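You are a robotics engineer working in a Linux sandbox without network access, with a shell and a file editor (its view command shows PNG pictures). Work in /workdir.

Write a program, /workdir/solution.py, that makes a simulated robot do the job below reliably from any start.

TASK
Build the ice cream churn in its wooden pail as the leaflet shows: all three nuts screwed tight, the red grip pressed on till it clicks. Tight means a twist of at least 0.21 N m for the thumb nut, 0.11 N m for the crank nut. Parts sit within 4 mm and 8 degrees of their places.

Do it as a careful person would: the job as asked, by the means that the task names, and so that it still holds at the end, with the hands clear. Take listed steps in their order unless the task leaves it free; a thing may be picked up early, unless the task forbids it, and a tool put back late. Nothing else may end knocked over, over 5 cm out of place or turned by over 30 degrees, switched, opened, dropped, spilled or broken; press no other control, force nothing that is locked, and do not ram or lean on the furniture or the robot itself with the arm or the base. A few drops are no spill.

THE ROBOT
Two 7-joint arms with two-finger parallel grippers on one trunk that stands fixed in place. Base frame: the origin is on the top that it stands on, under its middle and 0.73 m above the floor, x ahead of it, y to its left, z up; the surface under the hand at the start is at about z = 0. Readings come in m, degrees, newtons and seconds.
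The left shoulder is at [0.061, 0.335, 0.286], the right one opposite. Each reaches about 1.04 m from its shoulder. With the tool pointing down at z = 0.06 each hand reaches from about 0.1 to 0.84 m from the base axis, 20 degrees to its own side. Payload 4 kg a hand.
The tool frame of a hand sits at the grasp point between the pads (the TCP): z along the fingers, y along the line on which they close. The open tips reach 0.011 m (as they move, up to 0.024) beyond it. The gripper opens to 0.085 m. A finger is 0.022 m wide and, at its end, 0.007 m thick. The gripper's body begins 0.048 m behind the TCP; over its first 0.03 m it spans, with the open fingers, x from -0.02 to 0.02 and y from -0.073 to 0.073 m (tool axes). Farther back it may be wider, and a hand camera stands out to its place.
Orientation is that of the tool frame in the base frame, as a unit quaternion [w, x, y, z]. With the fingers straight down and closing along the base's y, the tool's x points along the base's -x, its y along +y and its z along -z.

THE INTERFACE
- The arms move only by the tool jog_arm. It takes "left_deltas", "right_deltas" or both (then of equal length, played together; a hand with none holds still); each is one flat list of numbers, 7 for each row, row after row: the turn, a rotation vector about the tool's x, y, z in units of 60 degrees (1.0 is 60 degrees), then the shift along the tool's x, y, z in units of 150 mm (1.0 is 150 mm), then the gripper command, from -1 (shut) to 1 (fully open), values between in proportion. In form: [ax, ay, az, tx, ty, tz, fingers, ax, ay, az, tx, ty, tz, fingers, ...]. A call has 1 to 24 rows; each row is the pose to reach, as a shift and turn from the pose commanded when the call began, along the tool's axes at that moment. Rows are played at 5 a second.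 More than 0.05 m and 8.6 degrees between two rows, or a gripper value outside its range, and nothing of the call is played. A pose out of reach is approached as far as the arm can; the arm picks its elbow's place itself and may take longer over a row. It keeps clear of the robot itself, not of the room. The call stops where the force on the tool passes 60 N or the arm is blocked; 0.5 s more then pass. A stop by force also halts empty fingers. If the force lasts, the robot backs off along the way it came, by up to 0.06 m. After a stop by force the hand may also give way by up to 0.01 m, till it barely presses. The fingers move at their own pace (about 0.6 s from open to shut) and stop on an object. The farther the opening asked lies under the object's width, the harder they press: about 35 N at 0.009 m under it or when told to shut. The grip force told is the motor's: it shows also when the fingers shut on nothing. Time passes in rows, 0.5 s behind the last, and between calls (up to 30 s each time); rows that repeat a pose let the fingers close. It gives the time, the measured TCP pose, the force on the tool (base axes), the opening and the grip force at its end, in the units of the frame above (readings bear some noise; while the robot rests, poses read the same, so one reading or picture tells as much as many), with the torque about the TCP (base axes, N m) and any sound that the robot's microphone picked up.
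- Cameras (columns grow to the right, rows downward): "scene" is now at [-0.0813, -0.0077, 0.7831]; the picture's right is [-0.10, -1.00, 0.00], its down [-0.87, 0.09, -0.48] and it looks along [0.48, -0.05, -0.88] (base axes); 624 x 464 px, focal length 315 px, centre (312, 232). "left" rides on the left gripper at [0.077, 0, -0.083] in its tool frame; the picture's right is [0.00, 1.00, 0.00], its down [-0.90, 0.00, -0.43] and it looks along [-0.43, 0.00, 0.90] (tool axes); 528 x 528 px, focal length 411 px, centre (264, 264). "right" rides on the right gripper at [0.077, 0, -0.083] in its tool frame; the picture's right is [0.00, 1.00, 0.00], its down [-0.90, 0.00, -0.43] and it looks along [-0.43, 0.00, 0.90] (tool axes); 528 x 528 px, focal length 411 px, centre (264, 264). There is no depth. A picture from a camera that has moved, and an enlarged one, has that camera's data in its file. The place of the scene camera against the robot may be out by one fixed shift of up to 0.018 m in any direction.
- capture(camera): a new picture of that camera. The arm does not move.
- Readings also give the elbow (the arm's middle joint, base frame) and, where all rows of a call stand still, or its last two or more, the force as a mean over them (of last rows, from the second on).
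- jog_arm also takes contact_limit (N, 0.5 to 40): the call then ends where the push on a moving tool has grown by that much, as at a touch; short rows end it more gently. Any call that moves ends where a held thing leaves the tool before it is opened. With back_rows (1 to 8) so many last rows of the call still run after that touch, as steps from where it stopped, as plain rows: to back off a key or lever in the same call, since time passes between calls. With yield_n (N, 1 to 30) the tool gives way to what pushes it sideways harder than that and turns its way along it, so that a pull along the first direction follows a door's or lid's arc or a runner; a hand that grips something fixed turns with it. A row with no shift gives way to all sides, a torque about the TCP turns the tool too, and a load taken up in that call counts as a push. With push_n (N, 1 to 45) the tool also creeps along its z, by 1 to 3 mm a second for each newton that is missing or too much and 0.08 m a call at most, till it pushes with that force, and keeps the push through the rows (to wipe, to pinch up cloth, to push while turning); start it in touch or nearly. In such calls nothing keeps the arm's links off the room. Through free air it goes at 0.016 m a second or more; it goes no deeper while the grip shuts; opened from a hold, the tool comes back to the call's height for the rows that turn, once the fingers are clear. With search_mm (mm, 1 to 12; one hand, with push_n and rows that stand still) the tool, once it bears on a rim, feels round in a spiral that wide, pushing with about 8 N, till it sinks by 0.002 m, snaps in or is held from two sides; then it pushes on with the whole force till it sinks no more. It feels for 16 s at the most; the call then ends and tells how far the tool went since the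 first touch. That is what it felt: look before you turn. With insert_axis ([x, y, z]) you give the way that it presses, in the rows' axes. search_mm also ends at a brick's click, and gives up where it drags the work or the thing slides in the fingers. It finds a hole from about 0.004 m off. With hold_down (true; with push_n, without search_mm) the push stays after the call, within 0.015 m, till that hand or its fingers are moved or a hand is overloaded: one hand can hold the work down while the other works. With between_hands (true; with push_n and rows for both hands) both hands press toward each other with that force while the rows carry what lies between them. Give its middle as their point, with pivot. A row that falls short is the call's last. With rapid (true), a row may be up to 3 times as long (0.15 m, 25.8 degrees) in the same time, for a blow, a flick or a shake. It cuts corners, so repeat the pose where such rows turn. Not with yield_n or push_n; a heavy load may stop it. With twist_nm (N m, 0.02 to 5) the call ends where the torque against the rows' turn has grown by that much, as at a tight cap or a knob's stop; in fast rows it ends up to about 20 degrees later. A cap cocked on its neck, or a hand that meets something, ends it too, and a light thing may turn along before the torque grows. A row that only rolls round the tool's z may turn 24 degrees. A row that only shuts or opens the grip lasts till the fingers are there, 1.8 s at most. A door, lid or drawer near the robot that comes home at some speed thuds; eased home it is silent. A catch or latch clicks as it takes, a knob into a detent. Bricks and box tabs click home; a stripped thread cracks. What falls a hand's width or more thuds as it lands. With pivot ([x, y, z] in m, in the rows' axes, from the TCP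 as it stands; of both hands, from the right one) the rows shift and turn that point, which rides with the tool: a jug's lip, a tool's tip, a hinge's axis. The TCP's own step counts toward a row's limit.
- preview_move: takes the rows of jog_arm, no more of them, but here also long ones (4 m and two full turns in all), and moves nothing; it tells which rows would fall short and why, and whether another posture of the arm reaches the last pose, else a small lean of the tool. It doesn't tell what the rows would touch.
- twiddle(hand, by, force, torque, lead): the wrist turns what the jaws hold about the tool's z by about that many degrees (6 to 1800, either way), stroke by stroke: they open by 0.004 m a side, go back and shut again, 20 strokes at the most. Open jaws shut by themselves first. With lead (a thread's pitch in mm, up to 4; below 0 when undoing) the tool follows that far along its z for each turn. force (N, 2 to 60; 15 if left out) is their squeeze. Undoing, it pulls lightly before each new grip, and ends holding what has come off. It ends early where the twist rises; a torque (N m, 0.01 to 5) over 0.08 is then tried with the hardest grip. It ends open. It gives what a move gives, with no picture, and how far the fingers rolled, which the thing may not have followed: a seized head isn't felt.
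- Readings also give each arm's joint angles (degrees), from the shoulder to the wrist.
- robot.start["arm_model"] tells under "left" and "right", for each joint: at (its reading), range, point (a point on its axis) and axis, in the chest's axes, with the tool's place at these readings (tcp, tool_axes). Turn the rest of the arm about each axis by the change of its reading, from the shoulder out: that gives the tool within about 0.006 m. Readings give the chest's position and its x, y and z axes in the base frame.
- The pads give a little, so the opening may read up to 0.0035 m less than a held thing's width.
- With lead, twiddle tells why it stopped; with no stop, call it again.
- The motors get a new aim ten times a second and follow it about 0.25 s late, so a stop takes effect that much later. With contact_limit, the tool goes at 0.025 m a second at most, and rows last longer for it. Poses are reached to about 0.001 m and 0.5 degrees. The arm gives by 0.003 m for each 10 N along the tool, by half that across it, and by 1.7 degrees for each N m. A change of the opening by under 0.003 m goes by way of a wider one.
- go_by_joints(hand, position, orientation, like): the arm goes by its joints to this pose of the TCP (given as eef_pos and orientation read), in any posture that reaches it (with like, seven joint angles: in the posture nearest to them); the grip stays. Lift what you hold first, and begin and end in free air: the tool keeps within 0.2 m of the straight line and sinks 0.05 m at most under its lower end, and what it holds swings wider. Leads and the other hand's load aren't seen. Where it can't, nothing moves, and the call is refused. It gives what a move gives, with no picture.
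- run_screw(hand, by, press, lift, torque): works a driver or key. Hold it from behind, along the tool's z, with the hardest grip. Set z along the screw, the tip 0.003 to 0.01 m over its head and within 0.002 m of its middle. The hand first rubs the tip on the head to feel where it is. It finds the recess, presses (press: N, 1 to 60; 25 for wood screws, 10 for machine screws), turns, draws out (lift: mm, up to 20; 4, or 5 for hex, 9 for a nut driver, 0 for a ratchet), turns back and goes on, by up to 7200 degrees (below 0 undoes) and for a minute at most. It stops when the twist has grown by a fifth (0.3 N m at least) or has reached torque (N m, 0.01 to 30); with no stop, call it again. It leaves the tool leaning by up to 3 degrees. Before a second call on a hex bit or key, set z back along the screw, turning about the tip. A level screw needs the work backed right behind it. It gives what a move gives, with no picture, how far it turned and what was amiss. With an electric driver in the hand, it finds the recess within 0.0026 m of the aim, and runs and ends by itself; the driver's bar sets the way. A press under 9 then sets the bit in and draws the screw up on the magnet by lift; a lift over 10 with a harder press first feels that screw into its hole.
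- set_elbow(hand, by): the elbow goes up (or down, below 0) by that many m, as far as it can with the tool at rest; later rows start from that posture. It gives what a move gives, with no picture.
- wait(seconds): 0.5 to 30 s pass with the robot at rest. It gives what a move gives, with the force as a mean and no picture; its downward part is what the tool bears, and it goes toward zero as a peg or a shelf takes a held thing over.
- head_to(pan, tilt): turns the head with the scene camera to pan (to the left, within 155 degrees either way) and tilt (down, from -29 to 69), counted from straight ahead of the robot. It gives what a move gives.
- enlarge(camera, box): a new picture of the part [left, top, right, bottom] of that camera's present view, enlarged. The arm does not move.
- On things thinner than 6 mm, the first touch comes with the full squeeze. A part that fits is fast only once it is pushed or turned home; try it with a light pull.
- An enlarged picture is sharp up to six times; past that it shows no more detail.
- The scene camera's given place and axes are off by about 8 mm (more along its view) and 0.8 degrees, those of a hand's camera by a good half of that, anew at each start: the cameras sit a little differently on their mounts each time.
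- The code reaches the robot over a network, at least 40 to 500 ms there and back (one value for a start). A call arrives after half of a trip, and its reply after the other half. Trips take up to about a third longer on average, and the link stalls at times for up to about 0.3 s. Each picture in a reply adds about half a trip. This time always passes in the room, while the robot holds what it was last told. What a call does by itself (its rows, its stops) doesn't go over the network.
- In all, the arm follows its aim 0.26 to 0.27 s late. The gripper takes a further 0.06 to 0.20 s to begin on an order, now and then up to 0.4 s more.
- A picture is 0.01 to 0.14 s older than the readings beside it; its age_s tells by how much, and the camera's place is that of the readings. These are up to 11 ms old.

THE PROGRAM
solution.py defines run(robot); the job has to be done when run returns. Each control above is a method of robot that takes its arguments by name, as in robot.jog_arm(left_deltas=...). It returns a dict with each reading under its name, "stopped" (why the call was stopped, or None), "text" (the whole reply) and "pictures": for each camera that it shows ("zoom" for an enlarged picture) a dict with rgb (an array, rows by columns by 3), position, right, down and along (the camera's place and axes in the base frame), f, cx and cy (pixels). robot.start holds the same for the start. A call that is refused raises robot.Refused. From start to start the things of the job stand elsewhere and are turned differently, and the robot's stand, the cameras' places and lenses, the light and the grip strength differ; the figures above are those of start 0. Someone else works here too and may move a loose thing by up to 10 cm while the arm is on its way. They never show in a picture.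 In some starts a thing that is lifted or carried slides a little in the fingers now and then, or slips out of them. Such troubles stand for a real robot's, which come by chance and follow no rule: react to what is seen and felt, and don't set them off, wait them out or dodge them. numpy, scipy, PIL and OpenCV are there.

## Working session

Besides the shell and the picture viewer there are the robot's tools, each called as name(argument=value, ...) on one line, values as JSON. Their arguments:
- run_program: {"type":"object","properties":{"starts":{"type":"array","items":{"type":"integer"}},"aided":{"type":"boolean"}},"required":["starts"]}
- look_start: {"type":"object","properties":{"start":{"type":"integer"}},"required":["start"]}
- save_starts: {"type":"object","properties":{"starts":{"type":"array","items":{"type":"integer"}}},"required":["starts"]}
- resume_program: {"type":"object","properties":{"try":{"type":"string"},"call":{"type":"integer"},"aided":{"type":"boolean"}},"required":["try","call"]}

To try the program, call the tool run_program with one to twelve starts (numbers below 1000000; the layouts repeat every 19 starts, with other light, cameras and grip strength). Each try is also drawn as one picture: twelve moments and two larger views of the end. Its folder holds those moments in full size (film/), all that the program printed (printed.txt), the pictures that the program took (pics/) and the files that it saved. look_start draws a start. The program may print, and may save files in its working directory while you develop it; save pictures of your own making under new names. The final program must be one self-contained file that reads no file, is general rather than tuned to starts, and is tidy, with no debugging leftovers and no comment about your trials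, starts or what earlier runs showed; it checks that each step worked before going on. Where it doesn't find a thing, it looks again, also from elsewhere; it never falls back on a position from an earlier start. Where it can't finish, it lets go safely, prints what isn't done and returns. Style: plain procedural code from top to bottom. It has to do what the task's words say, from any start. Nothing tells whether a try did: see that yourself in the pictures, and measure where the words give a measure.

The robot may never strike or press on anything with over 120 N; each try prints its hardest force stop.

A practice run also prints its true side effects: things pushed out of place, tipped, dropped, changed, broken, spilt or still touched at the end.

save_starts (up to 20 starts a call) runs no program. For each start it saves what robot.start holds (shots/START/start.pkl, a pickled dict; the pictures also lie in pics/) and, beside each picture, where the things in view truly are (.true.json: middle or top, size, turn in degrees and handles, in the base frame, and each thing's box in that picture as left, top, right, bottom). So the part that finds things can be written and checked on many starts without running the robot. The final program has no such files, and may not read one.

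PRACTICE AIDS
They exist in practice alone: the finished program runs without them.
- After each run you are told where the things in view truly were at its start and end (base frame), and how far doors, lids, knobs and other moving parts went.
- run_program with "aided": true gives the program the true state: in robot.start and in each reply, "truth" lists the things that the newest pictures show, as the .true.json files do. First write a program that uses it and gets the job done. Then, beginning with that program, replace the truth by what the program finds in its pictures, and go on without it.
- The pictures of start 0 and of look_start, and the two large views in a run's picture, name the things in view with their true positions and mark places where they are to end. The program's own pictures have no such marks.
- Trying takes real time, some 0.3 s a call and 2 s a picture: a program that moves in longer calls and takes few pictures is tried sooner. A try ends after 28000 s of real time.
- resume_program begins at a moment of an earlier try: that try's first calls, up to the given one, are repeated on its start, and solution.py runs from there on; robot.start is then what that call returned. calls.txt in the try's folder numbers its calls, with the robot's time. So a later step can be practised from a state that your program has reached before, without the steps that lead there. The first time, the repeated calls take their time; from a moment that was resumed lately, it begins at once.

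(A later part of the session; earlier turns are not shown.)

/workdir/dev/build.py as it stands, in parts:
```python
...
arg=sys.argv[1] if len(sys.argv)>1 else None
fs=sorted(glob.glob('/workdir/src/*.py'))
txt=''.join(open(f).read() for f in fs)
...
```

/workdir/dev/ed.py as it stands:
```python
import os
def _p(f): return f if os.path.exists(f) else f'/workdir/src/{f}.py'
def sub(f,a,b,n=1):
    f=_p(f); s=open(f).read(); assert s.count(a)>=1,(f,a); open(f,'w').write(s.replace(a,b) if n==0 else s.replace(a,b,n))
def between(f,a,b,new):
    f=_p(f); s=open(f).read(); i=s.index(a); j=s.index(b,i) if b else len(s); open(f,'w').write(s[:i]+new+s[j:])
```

```bash
cd /workdir; sed -n 1500,2050p solution.py
```

```text
def key_of(T):
    return (np.round(T[:3], 4) + 0.0).tobytes()


def turns_of(kind):
    """The yaws by which a part can be turned and still be held, or seated, in the same way."""
    return range(0, 360, 15 if kind == "dasher" else SYMMETRY.get(kind, 15))


def openings(width, skew=0):
    return [min(width + more + abs(skew) * 0.0006, FULL_GAP) for more in (0.024, 0.014, 0.008)]


@functools.cache
def grasps_of(kind):
    """The ways to hold an upright part. The fingers may come askew to flat sides, and turn the part as they close."""
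    grasps, part = {}, [new_thing(kind, np.eye(4))]
    skews = (0, -15, 15, -30, 30) if kind in ("pack", "crank") else (0,)
    for hold, flip, pitch, skew in itertools.product(HOLDS[kind], (0, 180), range(-60, 76, 15), skews):
        x, y, tip, width, yaw, cost = hold
        tips, width = np.array([x, y, max(tip, 1.5 + 11 * abs(np.sin(np.radians(pitch))))]) / 1e3, width / 1e3
        back, gaps = POINTING_DOWN @ pose((0, 0, -reach_of_tips(width))), openings(width, skew)
        A, G = pose(tips, yaw + flip + skew, pitch) @ back, pose(tips, yaw + flip, pitch) @ back
        if room_of(*hand_shape(gaps[1]), A, part, 0.01) > 0.001:
            for turn in (pose(yaw=spin) for spin in turns_of(kind)):
                grasps[key_of(turn @ A)] = Grasp(turn @ A, turn @ G, width, gaps, cost + abs(skew) / 6)
    return list(grasps.values())


@functools.cache
def pad_contacts(kind):
    """For each way to turn the hand on a part: the fingertips' pose, the width, a cost, and the square millimetres
    of the part that lie between the pads for each of PAD_SHIFTS."""
    contacts = []
    grid = np.stack(np.meshgrid(np.arange(-21, 21) + 0.5, 0, np.arange(-80, 20) / 2 + 0.25, indexing="ij"), -1) / 1e3

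    def area(mask):
        return np.lib.stride_tricks.sliding_window_view(mask.reshape(42, 100), (22, 60)).sum((2, 3)).ravel() / 2

    for line, flip, pitch in itertools.product(LINES[kind], (0, 180), range(0, 360, 15)):
        *point, width = np.array(line[:4]) / 1e3
        tips, touch = pose(point, line[4] + flip, pitch) @ POINTING_DOWN, []
        for y in (-width / 2 - 0.002, width / 2 + 0.002):
            away = distance_to(SHAPES[kind], apply(tips, np.vstack([(0, 0, 0), grid.reshape(-1, 3)]) + (0, y, 0)))
            touch.append(area(away[1:] < away[0] + 0.0003) * (area(away[1:] < away[0] - 0.002) == 0))
        contacts.append((tips, width, line[5], np.min(touch, axis=0)))
    return contacts


def unspin(kind, G):
    """The turn of a round part about its axis that brings the line on which the pads close along y."""
    return pose(yaw=0 if kind in SYMMETRY else 90 - bearing(G[:3, 1]))


def grasps_between(part, rest):
    """The ways to hold the part as it lies and to set it down in that rest, with much of it between the pads."""
    kind, grasps, alone = part["kind"], {}, [new_thing(part["kind"], np.eye(4))]
    for (tips, width, cost, touch), spin in itertools.product(pad_contacts(kind), turns_of(kind)):
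        G, back = pose(yaw=spin) @ tips, pose((0, 0, -reach_of_tips(width)))
        ends = part["T"] @ G, rest @ unspin(kind, G) @ G
        if max(T[2, 2] for T in ends) > 0.1 or len(turns_of(kind)) > 2 and abs(ends[0][2, 1]) > 0.14:
            continue
        clear = np.min([pads_height(T @ back, width) + PAD_SHIFTS @ T[2, :3] for T in ends], axis=0) > 0.0003
        merit = touch * clear - 20 * norm(PAD_SHIFTS)
        for deepest in (0.01, 0.002, -0.005):
            best = np.argmax(merit * (PAD_SHIFTS[:, 2] <= deepest))
            H = G @ pose(PAD_SHIFTS[best]) @ back
            if merit[best] >= 10 and room_of(*hand_shape(openings(width)[1]), H, alone, 0.01) > 0.001:
                grasps[key_of(H)] = Grasp(H, H, width, openings(width), 30 / np.sqrt(touch[best]) + cost)
    return list(grasps.values())


def height_to_clear(thing, T, within):
    """How far the thing at T must rise to be well over all that stands near it."""
    skin, tallest = apply(T, thing["skin"]), 0.0
    low, high = skin.min(0) - within, skin.max(0) + within
    for neighbour in standing(thing):
        points = apply(neighbour["T"], neighbour["skin"])
        near = ((points > low) & (points < high))[:, :2].all(1)
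        if near.any() and neighbour["kind"] in SHAPES:
            tallest = max(tallest, points[near, 2].max())
    return tallest + 0.02 - skin[:, 2].min()


def reach_cost(hand, T):
    q = joints_for(hand, T) if T[2, 2] < 0.1 else None
    if q is None or joint_room(hand, q * [0, 0, 0, 1, 0, 0, 0]) < 4:
        return np.inf
    return abs(q[6]) / 150 + (180 - tilt_of(T)) / 24


def pads_height(T, width):
    """How high the lowest corner of the closed pads is with the tool at T."""
    return apply(T, (0, 0, reach_of_tips(width)))[2] - np.abs(T[2, :2]) @ (0.011, width / 2 + 0.007)


def station(hand, T, gap, others, tops, least, drop=0.0):
    """How the hand can come straight down to T, or to at most drop over it; None if it cannot.

    It starts from as near to the higher of the tops as the arm allows.
    """
    stops = np.arange(0, drop + 1e-6, 0.001)
    stop = next((h for h in stops if hand_room(raised(T, h), gap, others, 0.004) >= least), None)
    if stop is None:
        return None
    height, tightest = stop + 0.004, 0.012
    while height < max(tops):
        room = hand_room(raised(T, height), gap, others)
        if room < least:
            return None
        height, tightest = height + max(room, 0.005), min(tightest, room)
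    for top in np.linspace(max(tops), tops[0], 1 + int(np.ceil((max(tops) - tops[0]) / 0.03))):
        posture = posture_for(hand, [raised(T, h) for h in np.linspace(stop, top, 4)], gap)
        if posture:
            return dict(gap=gap, top=top, stop=stop, swivel=posture[0],
                        cost=posture[1] + (0.012 - tightest) * 200 + (max(tops) - top) * 40
                        + stop * 60 + max(stop - 0.011, 0) * 1000)
    return None


def pick_station(hand, part, grasp):
    """The station for taking a part. Where the part is in the way, the hand comes the last bit along its axis."""
    T, tops = part["T"] @ grasp.approach, (0.05, max(0.08, height_to_clear(part, part["T"], 0.06)))
    if hand_room(part["T"] @ grasp.hold, grasp.width, standing(part), 0.002) < 0.0005:
        return None
    for gap in grasp.gaps:
        found, lead = station(hand, T, gap, standing(part), tops, 0.002), np.eye(4)
        if found and any(hand_room(raised(T, h), gap, [part]) < 0.001 for h in (0.01, 0.02, 0.035, 0.05)):
            lead = pose((0, 0, -0.05))
            found = station(hand, T @ lead, gap, standing(), tops, 0.002)
        if found:
            eye = eye_of(hand, raised(T @ lead, found["top"]))
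            seen = unhidden(eye, outline_of(part), blockers_but(part))
            bumps = sum(apart(T, B) < 0.025 and turn_between(T, B) < 25 for B in world["bumps"])
            cost = (grasp.gaps[0] - gap) * 100 + 6 * (1 - seen.mean()) ** 2 + 8 * bumps
            return dict(found, lead=lead, cost=found["cost"] + cost)
    return None


def place_station(hand, part, goal, G, width, depth, drop):
    """The station for a part held at G that has to sink by depth from where it can first touch."""
    tops = depth + 0.02, max(0.05, height_to_clear(part, goal, 0.15))
    return station(hand, goal @ G, width + (0.005 if width < 0.01 else 0.008), standing(part), tops, 0.001, drop)


def plan_move(parts, grasps, goals, depth, drop):
    """The easiest way to take one of the parts to one of the goals, which come with costs; or None."""
    reach, stations, options = {}, {}, []

    def quick(hand, T, width):
        key = hand, key_of(T)
        if key not in reach:
            reach[key] = reach_cost(hand, T) if pads_height(T, width) > 0.0002 else np.inf
        return reach[key]

    for hand, grasp, part in itertools.product(HANDS, grasps, parts):
        bias = 0 if hand == "right" else 2 if hand in rig["calibrated"] else 5
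        begin = bias + grasp.cost + quick(hand, part["T"] @ grasp.approach, grasp.width)
        spin = unspin(part["kind"], grasp.hold)
        for goal, more in [(goal @ spin, more) for goal, more in goals if begin < np.inf]:
            end = more + quick(hand, raised(goal @ grasp.hold, drop / 2), grasp.width)
            options += [(begin + end, hand, part, grasp, goal)] * int(end < np.inf)
    best = None
    for bound, hand, part, grasp, goal in sorted(options, key=lambda option: option[0]):
        if best and bound >= best["cost"] - 0.3:
            break
        start, end = (hand, "pick", key_of(part["T"] @ grasp.approach)), (hand, "place", key_of(goal @ grasp.hold))
        if start not in stations and stations.get(end, True):
            stations[start] = pick_station(hand, part, grasp)
        if end not in stations and stations.get(start):
            stations[end] = place_station(hand, part, goal, grasp.hold, grasp.width, depth, drop)
        if stations.get(start) and stations.get(end):
            cost = bound + stations[start]["cost"] + stations[end]["cost"]
            if not best or cost < best["cost"]:
                best = dict(cost=cost, hand=hand, part=part, grasp=grasp, goal=goal, pick=stations[start],
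                            place=stations[end])
    return best


def base_of(kind):
    return things(SEATS[kind].base, "placed")[0]


def free_seats(kind):
    """The seats of this kind that are still empty, the one nearest to the right arm's foot first."""
    base = base_of(kind)["T"]
    seats = [pose((*base[:2, 3], SEATS[kind].height), yaw_of(base)) @ seat for seat in SEATS[kind].places]
    seats = [S for S in seats if all(norm(S[:2, 3] - t["T"][:2, 3]) > 0.025 for t in things(kind, "placed"))]
    seats.sort(key=lambda S: norm(S[:2, 3] - rig["arm"]["right"]["shoulder"][:2]))
    return seats[::-1] if kind == "slat" else seats


def outward_at(place, hand="right"):
    return bearing(place - rig["arm"][hand]["shoulder"])


def hand_over(place, width, roll):
    """The right tool's pose with the fingertips at that place, rolled clockwise."""
    return pose(place + UP * reach_of_tips(width), outward_at(place) + 180 - roll) @ POINTING_DOWN


def plan_seating(kind, parts):
    """The easiest move of one of the parts to the next seat. The crank goes by its hub: held by its arm, it swings."""
    seat = free_seats(kind)[0]
    grasps = [grasp for grasp in grasps_of(kind) if kind != "crank" or grasp.width > 0.02]
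    goals = [(seat @ pose(yaw=turn), 0) for turn in ((0, 180) if kind == "crank" else turns_of(kind))]
    if kind == "dasher":
        goals = [(goal, abs(wrap(yaw_of(goal) - outward_at(seat[:3, 3]), 180)) / 45) for goal, _ in goals]
    return plan_move(parts, grasps, goals, SEATS[kind].first, SEATS[kind].drop)


def room_for_nuts(T):
    """How much room the right hand has to turn the thumb nuts of a pail at T, up to what is ample."""
    postures = [joints_for("right", hand_over(apply(T @ stud, (0, 0, 0.173)), 0.03, roll))
                for stud in SEATS["thumb nut"].places for roll in (-100, 0, 100)]
    return min([0.045] + [-1 if q is None else arm_room("right", q, 0.043) for q in postures])


def plan_sliding(pail):
    """A short slide of the pail that gives the hand more room at its nuts, if that is needed; or None."""
    now, goals = room_for_nuts(pail["T"]), []
    if now >= 0.04:
        return None
    for way, length, turn in itertools.product(range(0, 360, 20), (0.02, 0.04), (-22, -11, 0, 11, 22)):
        goal = shifted(pail["T"], length * about("z", way)[:, 0]) @ pose(yaw=turn)
        room = room_for_nuts(goal)
        steps = (blend(pail["T"], goal, share) for share in (1, 0.7, 0.4))
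        if room > now + 0.008 and all(room_of(PAIL, pail["skin"], T, standing(pail), 0.02) > 0.01 for T in steps):
            goals.append((goal, (0.045 - room) * 400 + length * 20 + abs(turn) / 30))
    return plan_move([pail], [g for g in grasps_of("pail") if tilt_of(g.hold) > 145], goals, 0, 0) if goals else None


def free_slots():
    slots = [holder["T"] @ slot for holder in things("holder") for slot in HOLDER_SLOTS]
    return [S for S in slots if all(apart(S, slat["T"]) > 0.01 for slat in things("slat", "loose"))]


def outside_field(places):
    """How far the places lie outside the stretch of table on which the parts were found; below zero inside."""
    sides = ConvexHull(world["field"]).equations
    return (places[..., :2] @ sides[:, :2].T + sides[:, 2]).max(-1)


def free_spots(part, reserved=()):
    """Roomy places among those of the parts, easy for the right arm and away from the reserved shapes; best first."""
    cells = lattice(world["field"].mean(0), 0.5, 0.025, 0.01)
    cells = cells[outside_field(cells) < 0]
    shapes = blockers_but(part) + [(t["solids"], t["T"]) for t in reserved]
    room = np.min([distance_to(solids, apply(inverse(T), cells + UP * height))
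                   for solids, T in shapes for height in (0, 0.1)], axis=0)
    stretch = norm(cells[:, :2] - rig["arm"]["right"]["shoulder"][:2])
    merit = np.minimum(room, 0.14) - 0.3 * np.maximum(np.abs(stretch - 0.45) - 0.12, 0)
    merit, spots = merit + 0.01 * rig["dice"].random(len(cells)), []
    merit[norm(cells - middle_of(part)) < 0.05] -= 0.05
    for _ in range(8):
        spots.append(cells[merit.argmax()] * (1, 1, 0))
        merit[norm(cells - spots[-1]) < 0.07] = -9
    return spots


def effort_to_raise(part, lying):
    """A function that tells how hard the part is to take and stand upright if it lies like that at a given pose."""
    grasps = [g for g in grasps_between(dict(part, T=lying), np.eye(4)) if tilt_of(g.hold) > 115]
    grasps = sorted(grasps, key=lambda g: g.cost + abs(tilt_of(lying @ g.hold) - tilt_of(g.hold)) / 15)[:8]

    def effort(T):
        here, part["T"] = part["T"], T
        costs = [(reach_cost(hand, T @ g.hold) + (180 - tilt_of(g.hold)) / 12 + 3 * (hand == "left"), hand, g)
                 for hand in HANDS for g in grasps]
        stations = ((cost, pick_station(hand, part, grasp)) for cost, hand, grasp in costs if cost < np.inf)
        least = next((cost + at["cost"] for cost, at in stations if at), 30)
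        part["T"] = here
        return least

    return effort


def plan_setting_down(part, reserved=()):
    """A move that stands the part upright in a free place or, failing that, lays a fallen one on its side; or None."""
    kind, others, fallen = part["kind"], standing(part) + list(reserved), tilt_of(part["T"]) > 10
    spots = [(pose(spot, yaw), k / 2) for k, spot in enumerate(free_spots(part, reserved)) for yaw in range(0, 360, 30)]
    sides = [rest @ pose(yaw=turn) for rest in rests_of(kind) for turn in ((0,) if kind == "crank" else (0, 180))
             if fallen and 50 < tilt_of(rest) < 130 and apply(rest, part["skin"])[:, 2].max() < 0.1]
    for rest in [np.eye(4)] + sorted(sides, key=lambda side: abs(tilt_of(side) - 90) > 15):
        upright, in_holder = tilt_of(rest) < 1, kind == "slat" and tilt_of(rest) < 1
        goals = [(S @ rest, cost) for S, cost in spots
                 if room_of(part["solids"], part["skin"], S @ rest, others, 0.02) > 0.015]
        goals = [(slot, 0) for slot in free_slots()] if in_holder else goals
        grasps = grasps_between(part, rest) + (grasps_of(kind) if upright and not fallen else [])
        plan = plan_move([part], grasps, goals, 0.02 * in_holder, 0)
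        if plan and not upright:
            effort = effort_to_raise(part, rest)
            plan = plan_move([part], grasps, [(T, cost + effort(T)) for T, cost in goals], 0, 0)
        if plan:
            return plan
    return None


def ways_into_the_open(part):
    """Short slides, as lists of poses, away from what stands round the part; first those that let it be gripped."""
    here, others, ways = part["T"], standing(part) + [new_thing("robot", np.eye(4), solids=fixed_robot())], []
    turns = range(-90, 91, 30) if lies_rolled(part) else (0,)
    for direction, length, turn in itertools.product(range(0, 360, 20), (0.035, 0.07), turns):
        shift = length * about("z", direction)[:, 0]
        way = [shifted(spun(part, here, share * turn), share * shift) for share in np.linspace(0, 1, 7)]
        rooms = [room_of(part["solids"], part["skin"], T, others, 0.08) for T in way]
        if min(rooms) > min(rooms[0], 0.003) - 0.001:
            ways.append((rooms[-1] - 0.5 * max(outside_field(middle_of(part) + shift), 0) - abs(turn) / 9000, way))
    effort = effort_to_raise(part, here)
    return sorted([way for _, way in sorted(ways, key=lambda entry: -entry[0])[:60]], key=lambda way: effort(way[-1]))


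def lies_rolled(part):
    return part["kind"] == "can" and 60 < tilt_of(part["T"]) < 120


def plan_dragging(part):
    """How the fingertips can press on a part that cannot be gripped, and draw it into the open; or None.

    They come closed, but straddle a can that lies on its side, so that it cannot roll away and can be turned.
    """
    inner, others = apply(part["T"], inner_points(part["kind"])), standing(part)
    gap, spot = 0.076 * lies_rolled(part), inner.mean(0)
    if gap:
        tips = [pose(middle_of(part), bearing(part["T"][:3, 2]) + flip, 0, lean) @ pose((along, 0, 0.03))
                for flip in (0, 180) for lean in (0, -12, 12, -24, 24) for along in (0, -0.025, 0.025)]
    else:
        spot[2] = inner[norm((inner - spot)[:, :2]) < 0.014, 2].max(initial=0) + 0.002
        tips = [pose(spot, yaw, pitch) @ pose((-0.011 * np.sign(pitch), 0, 0))
                for yaw in range(0, 360, 20) for pitch in (0, -20, 20, -40, 40, 55)]
    poses = [T @ POINTING_DOWN @ pose((0, 0, -reach_of_tips(gap))) for T in tips]
    options = [(reach_cost(hand, T) + 3 * (hand == "left"), hand, T) for hand in HANDS for T in poses
               if min(hand_room(raised(T, h), gap, [part]) for h in (0.008, 0.02, 0.05)) > 0
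               and hand_room(T, gap, others) > 0.003]
    for slide in ways_into_the_open(part)[:20]:
        for cost, hand, T in sorted(options, key=lambda option: option[0]):
            way = [P @ inverse(part["T"]) @ T for P in slide]
            if cost < np.inf and all(hand_room(P, gap, others) > 0.003 for P in way) and posture_for(hand, way, gap):
                at = station(hand, T, gap, others, (0.05, 0.1), 0.003)
                if at:
                    return dict(at, hand=hand, way=way)
    return None


def way_down(hand, part, goal):
    """The goal, turned to where the hand can most easily set down what it holds, and its station; or None."""
    G, options = inverse(part["in_hand"]), []
    for yaw in range(0, 360, 30):
        T = spun(part, goal, yaw)
        if yaw == 0 or room_of(part["solids"], part["skin"], T, standing(part), 0.02) > 0.01:
            cost = reach_cost(hand, T @ G) if pads_height(T @ G, part["width"]) > 0 else np.inf
            at = cost < np.inf and place_station(hand, part, T, G, part["width"], 0.02, 0)
            options += [(cost + at["cost"], T, at)] if at else []
    return min(options, key=lambda option: option[0])[1:] if options else None


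def ways_to_take(part):
    """In how many ways a hand can take the upright part, counted up to three."""
    grasps = sorted(grasps_of(part["kind"]), key=lambda grasp: grasp.cost)
    ways = (pick_station(hand, part, grasp) for hand in HANDS for grasp in grasps
            if reach_cost(hand, part["T"] @ grasp.approach) < np.inf)
    return len(list(itertools.islice(filter(None, ways), 3)))


def shut_in_by(kind):
    """A loose part that would be hard to take once the next seat of this kind is filled, or None."""
    everything, seat = world["things"], free_seats(kind)[0]
    for part in things(state="loose"):
        if part["kind"] != kind or PARTS[kind] > 1:
            if norm(part["T"][:2, 3] - seat[:2, 3]) < 0.22 and not part.get("tried early"):
                world["things"] = everything + [new_thing(kind, seat, "placed")]
                after = ways_to_take(part)
                world["things"] = everything
                if after < 3 and after < ways_to_take(part):
                    part["tried early"] = True
                    return part
    return None


def plan_clearing(part, reserved=()):
    """A move that sets the part down in a free place, or else the one that most keeps the hand from it; or None."""
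    plan, everything = plan_setting_down(part, reserved), world["things"]
    movable = [t for t in standing(part) if can_be_taken(t) and apart(t["T"], part["T"]) < 0.25]
    if plan or not movable or len(reserved) == 2:
        return plan
    world["things"] = [t for t in everything if not any(t is m for m in movable)]
    plan = plan_setting_down(part)
    world["things"] = everything
    if plan is None or pick_station(plan["hand"], part, plan["grasp"]):
        return None
    T, gap = part["T"] @ plan["grasp"].approach, plan["pick"]["gap"]
    blocker = min(movable, key=lambda t: min(hand_room(raised(T, h), gap, [t], 0.05) for h in (0, 0.02, 0.04, 0.07)))
    return plan_clearing(blocker, (*reserved, new_thing("hand", T, solids=hand_solids(gap))))


# ---------------------------------------------------------------- looking again


def outline_of(thing, T=None):
    return apply(thing["T"] if T is None else T, thing["skin"][::5])


def share_in_sight(thing, view):
    """The share of the thing's edges that neither the frame nor another thing keeps from the view."""
    eye = apply(inverse(thing["T"]), view["pose"][:3, 3])
    points = edges_of(thing["solids"], eye, 0.004)[0]
    points = points[~hidden_by(thing["solids"], points, eye)]
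    return float(unhidden(view, apply(thing["T"], points), blockers_but(thing)).mean())


def refitted(thing, views, reaches=(0.004, 0.002, 0.001), least=0.6):
    """The thing's pose with its place and yaw corrected from the views, or None if they do not bear it out."""
    T, support = fit_level(thing, views, thing["T"], reaches)
    return T if support > least else None


def refit(thing, views, reaches=(0.004, 0.002, 0.001)):
    """Corrects the pose of a thing from the views. Returns whether they bear it out."""
    T = refitted(thing, views, reaches)
    if T is not None:
        set_pose(thing, T)
    return T is not None


def forget(thing):
    """Strikes a thing, and what sits on it, from the known things."""
    for rider in [t for t in world["things"] if t["on"] is thing]:
        forget(rider)
    world["things"] = [t for t in world["things"] if t is not thing]


def give_up_place(thing, why="is not where it was"):
    """Ends the step, and has the thing looked for anew."""
    world["last seen"] = middle_of(thing)
    forget(thing["on"] if thing["on"] and thing["on"]["kind"] == "holder" else thing)
    raise Trouble(f"the {thing['kind']} {why}")


def check_surroundings(hand, part):
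    """Makes sure that the part and the loose things near it still stand where they stood."""
    view = take(hand)
    if part["on"] and part["on"]["kind"] == "holder":
        refit(part["on"], [view], (0.008, 0.004, 0.002, 0.001))
    if not (refit(part, [view]) or refit(part, [view], (0.01, 0.006, 0.003, 0.001))):
        give_up_place(part)
    for thing in standing(part):
        if thing["state"] == "loose" and apart(thing["T"], part["T"]) < 0.15 + thing["size"]:
            if share_in_sight(thing, view) > 0.7 and refitted(thing, [view], least=0.45) is None:
                give_up_place(thing)


def can_be_taken(thing):
    return thing["state"] == "loose" or thing["kind"] == "pack" and not things("can", "placed")


def places_for(kind):
    """The free seats of the kind, if their base is there, and the slats' free slots."""
    seats = free_seats(kind) if things(SEATS[kind].base, "placed") else []
    return seats + (free_slots() if kind == "slat" else [])


def sits_in(kind, T, place, slack=0.0):
    """Whether a part at T sits in that place; slack is how much lower it may be."""
    off = inverse(place) @ T
    turned = kind in SYMMETRY and kind != "dasher" and abs(wrap(yaw_of(off), 180)) > 6
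    return norm(off[:2, 3]) < 0.0035 and -0.004 - slack < off[2, 3] < 0.003 and tilt_of(off) < 5 and not turned


def add_part(kind, T):
    """Takes note of a part that was found, which may have come to sit in its seat."""
    part = new_thing(kind, T if kind in SYMMETRY else T @ pose(yaw=bearing(T[2, :2].round(6))))
    if kind in ("slat", "bridge") and tilt_of(T) > 100:
        part["T"] = T = T @ pose(2 * part["middle"], roll=180)
    for place in places_for(kind):
        if sits_in(kind, T, place):
            part["T"] = pose((*T[:2, 3], place[2, 3]), yaw_of(T))
            if any(apart(place, slot) < 0.001 for slot in free_slots()):
                part["on"] = things("holder")[0]
            else:
                part.update(state="placed", on=base_of(kind))
    world["things"].append(part)


def hand_to_look_at(place):
    """Readies the hand that can best look at a place: the right one, unless the left is much nearer."""
    right, left = (norm(place[:2] - rig["arm"][hand]["shoulder"][:2]) for hand in HANDS)
    hand = "left" if right > max(0.7, left + 0.1) else "right"
    stretch = np.clip(left if hand == "left" else right, 0.3, 0.6)
    direction = np.clip(outward_at(place, hand), -140, 140)
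    make_way(hand, [joints_for(hand, folded_pose(hand, direction + turn, stretch, 0.33)) for turn in (-20, 0, 20)])
    if hand not in rig["calibrated"]:
        calibrate(hand, place)
    return hand


def find_missing(views, centre, radius):
    """Takes a close look wherever the views hint at a missing part, and notes the parts that are borne out."""
    find(["holder"], views, centre, radius)
    find(NEIGHBOURS, views, centre, radius + 0.15)
    for kind in missing_parts():
        while kind in missing_parts():
            score, T = best_pose(kind, views, centre, radius, places_for(kind))
            if score < 0.4:
                break
            hint = new_thing(kind, T)
            margin = 0.025 if score > 0.85 else np.clip(hint["size"], 0.025, 0.06)
            close = look_closely(hand_to_look_at(middle_of(hint)), outline_of(hint), margin)
            score, T = best_pose(kind, close, middle_of(hint), 0.015 + margin, places_for(kind), [T])
            if score < 0.66:
                break
            add_part(kind, T)


def follow_pail(views):
    """Corrects the pail's pose, with all that is in it; searches for it if it has been moved."""
    pail, everything = things("pail")[0], world["things"]
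    if max(share_in_sight(pail, view) for view in views) < 0.15 or refit(pail, views):
        return
    world["things"] = [t for t in everything if t["state"] != "placed"]
    found = upright_ones("pail", views, area_round(views, pail["T"][:3, 3], 0.25), {})
    world["things"] = everything
    if found:
        T = max(found, key=lambda entry: entry[0])[2]
        set_pose(pail, pose(T[:3, 3], yaw_of(pail["T"]) + wrap(yaw_of(T) - yaw_of(pail["T"]), 180)))


def take_stock(centre):
    """Checks the things round a place, and looks for missing parts there and then farther and farther off."""
    for radius, count in ((0.2, 3), (0.35, 4), (0.65, 7), (0.65, 7)):
        hand = hand_to_look_at(centre)
        set_fingers(hand, FULL_GAP)
        views = cover(hand, centre, radius, 0.15 + radius / 3, count)
        follow_pail(views)
        for thing in [t for t in standing() if can_be_taken(t) or t["kind"] == "holder"]:
            clear = [view for view in views if share_in_sight(thing, view) > 0.5]
            if len(clear) > 1 and norm(middle_of(thing) - centre) < radius + 0.1 and not refit(thing, clear):
                forget(thing)
        find_missing(views, centre, radius + 0.05)
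        if not missing_parts():
            return
        if radius > 0.3:
            centre = things("pail")[0]["T"][:3, 3]
    raise Trouble("not found: " + ", ".join(missing_parts()))


def calibrate(hand, centre):
    """Calibrates the second hand's camera against the pictures of the first."""
    centre = (centre + things("pail")[0]["T"][:3, 3]) / 2
    views = cover(hand, centre, 0.36, 0.2, 5, rolls=round_of_rolls(hand, -130, -65, 0, 65, 130))
```

```bash
cd /workdir; sed -n 2050,2612p solution.py
```

```text
    views = cover(hand, centre, 0.36, 0.2, 5, rolls=round_of_rolls(hand, -130, -65, 0, 65, 130))
    learn_grey(views, lattice(centre, 0.3, 0.03))
    calibrate_on_spots(hand, views + world["views"])
    calibrate_on_things(hand, views, 0.0005)
    rig["calibrated"].add(hand)


# ---------------------------------------------------------------- taking a part and putting it down


def lower(hand, way, limit=6):
    """Goes slowly through the poses, stopping at a touch. Returns how far from the last it ends."""
    length = sum(apart(a, b) for a, b in zip(way, way[1:]))
    lead_in = int(np.ceil(apart(tool(hand), way[0]) / 0.02))
    if lead_in > 1:
        jog(hand, way[:1], step=0.02)
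    jog(hand, way, step=max(0.002, length / (23 - min(len(way), 4))), contact_limit=limit)
    return apart(tool(hand), way[-1])


def holds(hand):
    """Whether the fingers are kept from closing as far as they are told."""
    return gap_of(hand) > rig["gap"][hand] + 0.0015


def check_hold(hand):
    part = rig["held"][hand]
    if not holds(hand) or abs(gap_of(hand) - part["width"]) > 0.004:
        raise Trouble(f"the {part['kind']} is not properly between the fingers")


def pick_up(plan):
    """Looks at the part from above and again with the fingers round it, takes it and lifts it."""
    hand, part, grasp, at = plan["hand"], plan["part"], plan["grasp"], plan["pick"]

    def before(height):
        return raised(part["T"] @ grasp.approach @ at["lead"], height)

    set_fingers(hand, at["gap"])
    travel(hand, before(at["top"]), at["swivel"])
    check_surroundings(hand, part)
    way = [before(at["top"])] + [before(0)] * int(at["lead"][2, 3] < 0)
    short = lower(hand, way + [part["T"] @ grasp.approach])
    view = take_close(hand, outline_of(part))
    if short > 0.003:
        world["bumps"].append(part["T"] @ grasp.approach)
    if short > 0.003 or share_in_sight(part, view) > 0.1 and not refit(part, [view], (0.002, 0.001)):
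        jog(hand, way[::-1])
        give_up_place(part)
    set_fingers(hand, max(grasp.width - 0.012, 0))
    error = inverse(tool(hand)) @ part["T"] @ grasp.approach
    part.update(state="held", on=None, width=grasp.width, origin=(part["T"], at),
                in_hand=pose(error[:3, 3] * (1, 0, 1)) @ inverse(grasp.hold))
    rig["held"][hand] = part
    check_hold(hand)
    T = aim_of(hand)
    jog(hand, [raised(T, 0.01), raised(T, 0.02), raised(T, 0.035), raised(T, at["top"])], step=0.025)
    check_hold(hand)


def fit_in_hand(hand, view, jammed=False):
    """Corrects the pose of the held part where the view shows that it has slid or, once jammed, swung between the pads.

    Only edges that run from one pad to the other tell of that, and a slat held flat has too few for the swing.
    """
    part, T = rig["held"][hand], view["tool"]
    frame, P = pose(apply(T, (0, 0, 0.015)), bearing(T[:3, 1]) - 90), T @ part["in_hand"]
    starts = [(sunk, 0, 0) for sunk in (0, 0.005, 0.01)]
    if jammed and (part["kind"] != "slat" or part["width"] > 0.01):
        starts += itertools.product((0, 0.005), (0, -3, 3, -6, 6), (0.08,))

    def attempt(sunk, swung, doubt):
        free, reaches = (0.0003, 0.0001, 0.005, 0, doubt, 0), (0.005,) * (doubt > 0) + (0.003, 0.0015, 0.001)
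        S = raised(frame @ pose(pitch=swung) @ inverse(frame) @ P, -sunk)
        S, support = fit([view], part["solids"], S, free, reaches, (), 0.0005, frame, T[:3, 1])
        return support - 5 * norm(apply(S @ inverse(P), frame[:3, 3]) - frame[:3, 3]) - 0.1 * (doubt > 0), S

    merit, S = max((attempt(*start) for start in starts), key=lambda a: a[0])
    if merit > 0.5 and (turn_between(S, P) > 0.5 or not -0.0015 < (S - P)[2, 3] < 0.0025):
        part["T"], part["in_hand"] = S, inverse(T) @ S


def has_swung(hand):
    """Looks whether the held part has swung far between the pads under its own weight, and corrects its pose."""
    part, view = rig["held"][hand], take(hand)
    pads = np.mgrid[-0.01:0.011:0.002, -1:1.1:0.25, -0.008:0.023:0.002].reshape(3, -1).T * (1, part["width"] / 2, 1)
    depth = distance_to(part["solids"], apply(inverse(part["in_hand"]), pads))
    frame, fits = view["tool"] @ pose(pads[depth < max(depth.min(), 0) + 0.001].mean(0)), []
    for swing in sorted(range(-90, 91, 10), key=abs):
        T = frame @ pose(pitch=swing) @ inverse(frame) @ view["tool"] @ part["in_hand"]
        free, reaches = (0.002, 0.0001, 0.002, 0, 0.08, 0), (0.006, 0.003, 0.0015)
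        T, support = fit([view], part["solids"], T, free, reaches, (), 0.002, frame)
        fits.append((support / 2 + agreement(part["kind"], T, [view], ()) / 2, T))
    merit, T = max(fits, key=lambda entry: entry[0])
    if merit < max(fits[0][0] + 0.15, 0.55):
        T = fits[0][1] if fits[0][0] > 0.55 else part["T"]
    if turn_between(T, part["T"]) < 6:
        return False
    part["T"], part["in_hand"] = T, inverse(view["tool"]) @ T
    return True


def let_go(hand, gap, top):
    """Opens the fingers a little and draws the hand straight up."""
    rig["held"][hand] = None
    set_fingers(hand, gap)
    T = aim_of(hand)
    jog(hand, [raised(T, 0.005), raised(T, 0.015), raised(T, 0.03), raised(T, max(top, 0.035))], step=0.025)


def put_down(hand, goal, at):
    """Carries the held part to a free place, lowers it till it touches, and lets go."""
    part = rig["held"][hand]

    def target(height):
        return raised(goal, height) @ inverse(part["in_hand"])

    for look in range(3):
        if has_swung(hand):
            goal, at = way_down(hand, part, goal) or (goal, at)
        elif look:
            break
        travel(hand, target(at["top"]), at["swivel"])
    for attempt in range(3):
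        fit_in_hand(hand, take_close(hand, outline_of(part, tool(hand) @ part["in_hand"])), attempt > 0)
        short = lower(hand, [target(0.035), target(-0.004)], 4) - 0.004
        if not holds(hand):
            raise Trouble(f"the {part['kind']} has slipped out")
        if short < 0.008 or attempt == 2:
            break
        jog(hand, [target(0.035)])
    forget(part)
    let_go(hand, at["gap"], at["top"])
    add_part(part["kind"], goal)
    part = world["things"][-1]
    if not refit(part, [take_close(hand, outline_of(part))]):
        give_up_place(part)


def way_into_can(T):
    """Poses that dip two of the dasher's feet into the can, then the other two; at T they are level with its rim."""
    steps = [(5, 1, -1), (0, 1, -1), (0, 1, -1), (0, 1, 1), (0, 1, 1), (-6, 0.5, 1), (-12, 0, 0)]
    return [T @ twist(np.array([0.0011 * side, 0.0011 * side, height / 1e3, -0.06 * lean, 0.06 * lean, 0]))
            for height, lean, side in steps]


def dab_round(hand, T, rim, enough):
    """Lifts the held part off the rim and lowers it again at places round T, till it is less than enough over T."""
    for (radius, first), angle in itertools.product(((0.0015, 0), (0.003, 30)), range(0, 360, 60)):
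        if (tool(hand) - T)[2, 3] > enough:
            P = shifted(T, radius * about("z", first + angle)[:, 0])
            lower(hand, [raised(aim_of(hand), 0.002), raised(P, rim + 0.003), P], 4)


def put_in(plan):
    """Carries the held part over its seat, looks at both, lowers it, lets go, and checks how it sits."""
    hand, part, at = plan["hand"], plan["part"], plan["place"]
    kind, pail = part["kind"], things("pail")[0]
    base, seat = base_of(kind), SEATS[kind]
    on_base = inverse(plan["base pose"]) @ plan["goal"]

    def goal():
        G = base["T"] @ on_base
        return G if kind in SYMMETRY else shifted(plan["goal"], (G - plan["goal"])[:3, 3])

    def target(height):
        return raised(goal(), height) @ inverse(part["in_hand"])

    travel(hand, target(at["top"]), at["swivel"])
    check_hold(hand)
    view = take(hand)
    fit_in_hand(hand, view)
    if not refit(pail, [view]) and share_in_sight(pail, view) > 0.2:
        raise Trouble("the pail is not where it was")
    height, enough = seat.first + 0.01, max(seat.last / 2, seat.last - 0.007)
    for attempt in range(2 if kind == "dasher" else 4):
        jog(hand, [target(height)], step=0.02)
        check_hold(hand)
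        view = take_close(hand, np.vstack([outline_of(part, raised(goal(), h)) for h in (0, height)]))
        fit_in_hand(hand, view, attempt > 0)
        if kind == "thumb nut" or share_in_sight(base, view) > 0.35:
            refit(base, [view], (0.002, 0.001, 0.0005))
        aside = (things(CENTRED_BY.get(kind, seat.base))[0]["T"] - base["T"])[:3, 3] * (1, 1, 0)
        way = [target(seat.last + 0.004), shifted(target(seat.last + 0.001), aside)] if aside.any() else []
        if kind == "dasher":
            way = [P @ inverse(part["in_hand"]) for P in way_into_can(raised(goal(), seat.first))]
        T = shifted(target(at["stop"]), aside)
        lower(hand, [target(height), *way, raised(T, 0 if at["stop"] else -0.002)])
        check_hold(hand)
        if kind == "grip":
            dab_round(hand, T, seat.last, enough)
        elif (tool(hand) - T)[2, 3] > enough and attempt >= 2:
            jog(hand, [], rest=2, push_n=6, search_mm=3, insert_axis=(-tool(hand)[2, :3]).tolist())
            rig["aim"][hand] = None
        check_hold(hand)
        if (tool(hand) - T)[2, 3] <= enough:
            break
    else:
        jog(hand, [target(at["top"])], step=0.02)
        raise Trouble(f"the {kind} does not go in")
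    part.update(T=shifted(goal(), aside), state="placed", on=base)
    let_go(hand, at["gap"], at["top"] - at["stop"])
    if not is_seated(hand, part):
        give_up_place(part)


def is_seated(hand, part):
    """Looks whether the part sits where it is taken to be, and corrects its pose."""
    view = take_close(hand, outline_of(part))
    free = (0.001, 0.001, 0.003, 0.01, 0.01, 0.05 * (part["kind"] in SYMMETRY))
    T, support = fit([view], part["solids"], part["T"], free, (0.004, 0.002, 0.001), blockers_but(part))
    return support > 0.72 and sits_in(part["kind"], T, part["T"]) and refit(part, [view], (0.002, 0.001))


def get_ready(hand, poses, swivels):
    """Takes the other arm away from these poses of the hand, and sees that the hand's camera is calibrated."""
    postures = [joints_for(hand, T, swivel) for T, swivel in zip(poses, swivels)]
    make_way(hand, postures + [np.mean(postures, axis=0)])
    if hand not in rig["calibrated"]:
        calibrate(hand, np.mean(poses, axis=0)[:3, 3] * (1, 1, 0))


def get_ready_for(plan):
    hand, part, grasp = plan["hand"], plan["part"], plan["grasp"]
    ends = ((part["T"] @ grasp.approach @ plan["pick"]["lead"], plan["pick"]),
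            (plan["goal"] @ grasp.hold, plan["place"]))
    get_ready(hand, *zip(*[(raised(T, h), at["swivel"]) for T, at in ends for h in (at["stop"], at["top"])]))


def place_pail():
    """Leaves the pail where it stands, or slides it a little by its rim if the hand needs more room."""
    pail = things("pail")[0]
    plan = plan_sliding(pail)
    if plan:
        hand, at, G = plan["hand"], plan["pick"], plan["grasp"].hold
        get_ready_for(plan)
        set_fingers(hand, at["gap"])
        travel(hand, raised(pail["T"] @ G, at["top"]), at["swivel"])
        if not refit(pail, [take(hand)]):
            raise Trouble("the pail is not where it was")
        pail["done"] = True
        if lower(hand, [raised(pail["T"] @ G, at["top"]), pail["T"] @ G]) < 0.003:
            set_fingers(hand, 0)
            jog(hand, [plan["goal"] @ G], step=0.004, turn=2, contact_limit=20)
            set_pose(pail, pose((*apply(tool(hand) @ inverse(G), (0, 0, 0))[:2], 0), yaw_of(tool(hand) @ inverse(G))))
        let_go(hand, at["gap"], at["top"])
        follow_pail(look_closely(hand, outline_of(pail)[::4], 0.2))
    pail["done"] = True


def drag_out(part, plan):
    """Presses the fingertips on a part that cannot be gripped where it lies, and draws it into the open."""
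    hand, way, top = plan["hand"], plan["way"], plan["top"]
    T = way[0]
    get_ready(hand, [T, raised(T, top), way[-1]], [plan["swivel"]] * 3)
    set_fingers(hand, plan["gap"])
    travel(hand, raised(T, top), plan["swivel"])
    above = raised(T, 0.015)
    if lower(hand, [raised(T, top), above]) < 0.003 and lower(hand, [above, raised(T, -0.005)], 3) < 0.012:
        height = (aim_of(hand) - T)[2, 3]
        jog(hand, [raised(P, height) for P in way[1:]], step=0.004, turn=4, push_n=10 if plan["gap"] else 4,
            insert_axis=(-T[2, :3]).tolist())
        set_pose(part, way[-1] @ inverse(T) @ part["T"])
    rise(hand, top)
    give_up_place(part, "had to be dragged")


def move_aside(part):
    """Stands the part in a free place, or takes a step toward that, or moves what keeps the hand from it."""
    plan = plan_clearing(part)
    drag = None if plan else plan_dragging(part)
    if drag:
        return drag_out(part, drag)
    near = [t for t in standing(part)
            if can_be_taken(t) and room_of(t["solids"], t["skin"], t["T"], [part], 0.05) < 0.04]
    for k in rig["dice"].permutation(len(near)):
        plan = plan or plan_clearing(near[k], (part,))
    if plan is None:
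        give_up_place(part, "cannot be reached")
    get_ready_for(plan)
    pick_up(plan)
    put_down(plan["hand"], plan["goal"], plan["place"])


def seat_next(kind):
    """Takes a loose part of this kind to the next free seat, or does what has to come before that."""
    loose = things(kind, "loose")
    fallen = [t for t in loose if tilt_of(t["T"]) > 10 or t["T"][2, 3] > 0.004 and t["on"] is None]
    urgent = None if fallen else shut_in_by(kind)
    if urgent and urgent["kind"] != kind:
        return move_aside(urgent)
    parts = fallen or ([urgent] if urgent else loose)
    plan = plan_seating(kind, [t for t in parts if tilt_of(t["T"]) <= 10])
    if plan is None:
        return move_aside(max(parts, key=lambda t: middle_of(t)[2]))
    aside = plan["cost"] > AWKWARD and plan_setting_down(plan["part"])
    after = aside and plan_seating(kind, [dict(plan["part"], T=aside["goal"])])
    if after and max(aside["cost"], after["cost"]) < plan["cost"] - 5:
        return move_aside(plan["part"])
    plan["base pose"] = base_of(kind)["T"].copy()
    get_ready_for(plan)
    pick_up(plan)
    put_in(plan)


# ---------------------------------------------------------------- turning things about their axes


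def over(thing, tip, width, roll):
    return hand_over(thing["T"][:3, 3] + UP * tip, width, roll)


def come_over(T, gap):
    """Brings the right hand, opened to gap, to 6 cm over T."""
    q = joints_for("right", raised(T, 0.06))
    if q is None:
        raise Trouble("the right arm does not reach over the pail")
    make_way("right", [q])
    set_fingers("right", gap)
    travel("right", raised(T, 0.06))


def come_round(thing, tip, width, roll):
    """Looks at the thing from above and lowers the open right hand round it."""
    come_over(over(thing, tip, width, roll), width + 0.013)
    refit(things("pail")[0], [take("right")])
    view = take_close("right", outline_of(thing))
    if not (refit(thing, [view], (0.002, 0.001)) or refit(thing, [view], (0.006, 0.003, 0.001))):
        raise Trouble(f"the {thing['kind']} is not to be seen in its place")
    T = over(thing, tip, width, roll)
    if lower("right", [raised(T, 0.06), T]) > 0.003:
        rise("right", 0.06)
        raise Trouble(f"the hand met something over the {thing['kind']}")


def roll_by(angle, gap=None, turn=23, pause=0, **options):
    """Rolls the right hand clockwise about its own axis, giving way sideways. Returns whether a twist stopped it."""
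    T, count = aim_of("right"), int(np.ceil(abs(angle) / turn))
    way = [T] * pause + [T @ pose(yaw=angle * k / count) for k in range(1, count + 1)]
    reply = jog("right", way, gap, turn=24, yield_n=2, **options)
    return "torque grew" in (reply["stopped"] or "")


def find_turn(thing, solids, views, reach=0.004):
    """Finds anew how a thing that spins on its axis is turned."""
    others = blockers_but(thing) + [([s for s in thing["solids"] if s not in solids], thing["T"])]
    T = best_turn(thing["kind"], solids, views, thing["T"], others, reach, 0.15)
    period = SYMMETRY[thing["kind"]]
    set_pose(thing, thing["T"] @ pose(yaw=wrap(yaw_of(T) - yaw_of(thing["T"]), period)))
    refit(thing, views, (0.002, 0.001))


def look_at_drive():
    """Finds from three sides how the flats at the top of the dasher are turned."""
    dasher, views = things("dasher")[0], []
    for roll in round_of_rolls("right", -80, 0, 80):
        come_over(over(dasher, 0.18, FULL_GAP, roll), FULL_GAP)
        views.append(take_close("right", apply(dasher["T"], corners_of(DASHER[1]))))
    refit(dasher, views, (0.002, 0.001))
    find_turn(dasher, DASHER[1:2], views, 0.0015)


def offer_slot():
    """Turns the dasher till an empty slot is on the side away from the right arm, and centres it in the can."""
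    dasher, can = base_of("slat"), base_of("dasher")
    for _ in range(4):
        place = dasher["T"][:3, 3]
        angle = wrap(bearing(free_seats("slat")[0][:3, 3] - place) - outward_at(place))
        if abs(angle) < 25:
            return
        come_round(dasher, 0.135, 0.0137, -angle / 2)
        set_fingers("right", 0)
        jog("right", [raised(aim_of("right"), 0.002)])
        roll_by(angle)
        set_pose(dasher, pose((*can["T"][:2, 3], place[2]), yaw_of(dasher["T"]) - angle))
        take("right")
        T = over(dasher, 0.135, 0.0137, angle / 2)
        lower("right", [raised(T, 0.002), raised(T, -0.001)])
        let_go("right", 0.027, 0.06)
        view = take_close("right", outline_of(dasher))
        if not refit(dasher, [view]):
            find_turn(dasher, DASHER[4:], [view])
    raise Trouble("the dasher does not turn")


# For each nut: its width, the height of its foot when tight, the push on it while it runs down, the twist that tells
# that it is down, the twist to end with, and the least that will do where it slips between the pads.
# The dasher spins freely unless it is pressed on its pivot.
Nut = collections.namedtuple("Nut", "width height push snug tight least")
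NUTS = {"thumb nut": Nut(0.0296, 0.165, 0, 0.1, 0.27, 0.235), "crank nut": Nut(0.028, 0.1875, 11, 0.08, 0.14, 0.14)}
STROKE = 200


def stroke(nut, push, torque, turn):
    """Grips the nut, turns it till the twist has grown by torque, and lets go. Returns the angle of that stop."""
    hand, size = "right", NUTS[nut["kind"]]
    here = aim_of(hand)
    level = pose((*here[:2, 3], size.height + 0.008 + reach_of_tips(size.width)), yaw_of(here @ POINTING_DOWN))
    jog(hand, [level @ POINTING_DOWN], 0, rest=3, yield_n=2)
    pushing = dict(push_n=push) if push else {}
    if push:
        jog(hand, [], rest=3, **pushing)
    first = aim_of(hand)
    stopped = roll_by(min(STROKE, 18 * turn), turn=turn, twist_nm=torque, **pushing)
    turned = (yaw_of(first) - yaw_of(tool(hand)) + 20) % 360 - 20
    if push and not stopped:
        jog(hand, [raised(aim_of(hand), push * 0.0003)])
    set_fingers(hand, size.width + 0.013)
    roll_by(-turned)
    return turned if stopped else None


def screw(nut):
    """Runs the nut down its thread, then tightens it till it bears the full twist without turning on."""
    size = NUTS[nut["kind"]]
    come_round(nut, size.height + 0.008 - nut["T"][2, 3], size.width, -STROKE / 2)
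    for _ in range(16):
        if stroke(nut, size.push, size.snug, 23) is not None:
            break
    push, torque, borne = size.push and size.push + 3, size.tight, 0
    for _ in range(9):
        turned = stroke(nut, push, torque, 4)
        borne = 0 if turned is None or turned > 40 else borne + (2 if turned < 12 else 1)
        if borne >= 2:
            break
        if turned is None:
            push, torque = push and push + 2, max(0.95 * torque, size.least)
    let_go("right", size.width + 0.013, 0.06)
    refit(things("pail")[0], [take("right")])
    nut["T"] = raised(nut["T"], size.height - nut["T"][2, 3])
    if not (is_seated("right", nut) and borne >= 2):
        raise Trouble(f"the {nut['kind']} does not tighten")
    nut["done"] = True


def align_crank(part):
    """Spins the crank by its nut, the way that tightens, till it lies along the bridge. That finishes the part."""
    crank, nut = things("crank")[0], things("crank nut")[0]
    width = NUTS["crank nut"].width
    for _ in range(4):
        come_over(over(nut, 0.02, width, 0), width + 0.013)
        find_turn(crank, crank["solids"], [take("right")])
        angle = yaw_of(crank["T"]) - yaw_of(things("bridge")[0]["T"])
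        if abs(wrap(angle, 180)) < 4:
            part["done"] = True
            return
        come_round(nut, 0.008, width, -(angle % 180) / 2)
        jog("right", [], 0, rest=3, yield_n=2)
        roll_by(angle % 180)
        set_pose(crank, crank["T"] @ pose(yaw=-(angle % 180)))
        let_go("right", width + 0.013, 0.06)
    raise Trouble("the crank does not come to lie along the bridge")


def press_grip():
    """Presses on the grip with the closed fingertips till it clicks."""
    grip = things("grip")[0]
    for push in (10, 20, 30):
        if world["clicked"]:
            return
        come_over(over(grip, 0.046, 0, 0), 0)
        refit(grip, [take_close("right", outline_of(grip))], (0.002, 0.001))
        T = over(grip, 0.046, 0, 0)
        lower("right", [raised(T, 0.06), raised(T, -0.008)], push)
        rise("right", 0.06)
    if not world["clicked"]:
        raise Trouble("the grip does not click")


# ---------------------------------------------------------------- the job


def next_step():
    """The first step of the leaflet that is not done yet, and what it is done to; None at the end."""
    if not things("pail")[0].get("done"):
        return place_pail,
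    for kind in list(PARTS)[1:]:
        if things(kind, "loose"):
            return seat, kind
        for nut in things(kind) if kind in NUTS else ():
            if not nut.get("done"):
                return screw, nut
        if kind == "crank nut" and not things("crank")[0].get("done"):
            return align_crank, things("crank")[0]
    if not world["clicked"]:
        return press_grip,
    return None if things("grip")[0].get("done") else (align_crank, things("grip")[0])


def seat(kind):
    if kind == "slat":
        offer_slot()
    if kind == "crank":
        look_at_drive()
    world["clicked"] = False
    seat_next(kind)


def free_hands():
    """Puts back what a hand still holds, and notes where a part that has slipped out was last seen."""
    for hand in HANDS:
        part = rig["held"][hand]
        if part and holds(hand):
            put_down(hand, *part["origin"])
        elif part:
            world["last seen"] = apply(tool(hand) @ part["in_hand"], part["middle"])
            forget(part)
            rig["held"][hand] = None
        rise(hand, 0.3 - tool(hand)[2, 3])


def build():
    """Works through the steps. After a trouble it frees the hands and takes stock before it goes on."""
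    in_order, best, setbacks = True, 0, 0
    while True:
        try:
            if not world["views"]:
                survey()
            if missing_parts() or not in_order:
                free_hands()
                take_stock(world.get("last seen", things("pail")[0]["T"][:3, 3]) * (1, 1, 0))
                world.pop("last seen", None)
                in_order = True
            step = next_step()
            if step is None:
                return
            step[0](*step[1:])
        except (Trouble, LookupError, ValueError) as trouble:
            print(f"Looking again: {trouble}.")
            in_order = False
            if setbacks >= 12:
                raise Trouble(trouble)
        progress = len(things(state="placed")) + sum(bool(t.get("done")) for t in things())
        best, setbacks = max(best, progress), 0 if progress > best else setbacks + 1
        if setbacks > 20:
            raise Trouble("the work does not get on")


def left_to_do():
    steps = [f"{kind} not in place" for kind in PARTS if len(things(kind, "placed")) < PARTS[kind]]
    steps += [f"{kind} not tight" for kind in NUTS if sum(bool(t.get("done")) for t in things(kind)) < PARTS[kind]]
    steps += [] if world["clicked"] else ["grip not pressed on"]
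    return steps or ["crank not along the bridge"]


def clear_hands():
    """Sets down what the hands hold and takes them up, away from the work."""
    try:
        free_hands()
        for hand in HANDS:
            rise(hand, 0.36 - tool(hand)[2, 3])
    except Trouble as trouble:
        print("The hands are not clear:", trouble)


def run(robot):
    connect(robot)
    try:
        build()
        print("The churn is built.")
    except Trouble as trouble:
        print(f"Not finished ({trouble}):", ", ".join(left_to_do()))
    clear_hands()
```

```bash
cd /workdir; cat dev/build.py; cat > /tmp/e.py <<'EOF'
exec(open('/workdir/dev/ed.py').read())
import glob
for f in glob.glob('/workdir/src/*.py'):
    s=open(f).read()
    t=s.replace("return place_pail,\n","return (place_pail,)\n").replace("return press_grip,\n","return (press_grip,)\n")
    if t!=s: open(f,'w').write(t); print(f)
EOF
python3 /tmp/e.py; for f in src/*.py; do echo $f; head -2 $f | cut -c1-60; done
```

```text
"""build.py [extra.py] : debug build (extra replaces z_run); build.py final : stripped build"""
import sys,glob
arg=sys.argv[1] if len(sys.argv)>1 else None
fs=sorted(glob.glob('/workdir/src/*.py'))
txt=''.join(open(f).read() for f in fs)
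if arg=='final':
    txt='\n'.join(l for l in txt.split('\n') if not l.rstrip().endswith('#DBG')).rstrip()+'\n'
elif arg: txt+='\n\n'+open(arg).read()
open('/workdir/solution.py','w').write(txt)
compile(txt,'solution.py','exec'); print(len(txt.split('\n')),'lines')
/workdir/src/z_run.py
src/a_head.py
"""Builds the ice cream churn in its pail, step by step as t

src/b_parts.py
# ----------------------------------------------------------
# Sizes are written in millimetres. A part's frame is at the
src/c_geom.py
# ----------------------------------------------------------

src/d_fit.py
# ----------------------------------------------------------

src/e_robot.py
# ----------------------------------------------------------

src/f_move.py
# ----------------------------------------------------------

src/g_search.py
# ----------------------------------------------------------
# Colours are (hue, its tolerance, least and most saturation
src/h_survey.py
# ----------------------------------------------------------

src/i_plan.py
# ----------------------------------------------------------

src/j_build.py


src/y_debug.py
import pickle, time, warnings; warnings.simplefilter("ignore
TEST = {}  #DBG
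src/z_run.py
```

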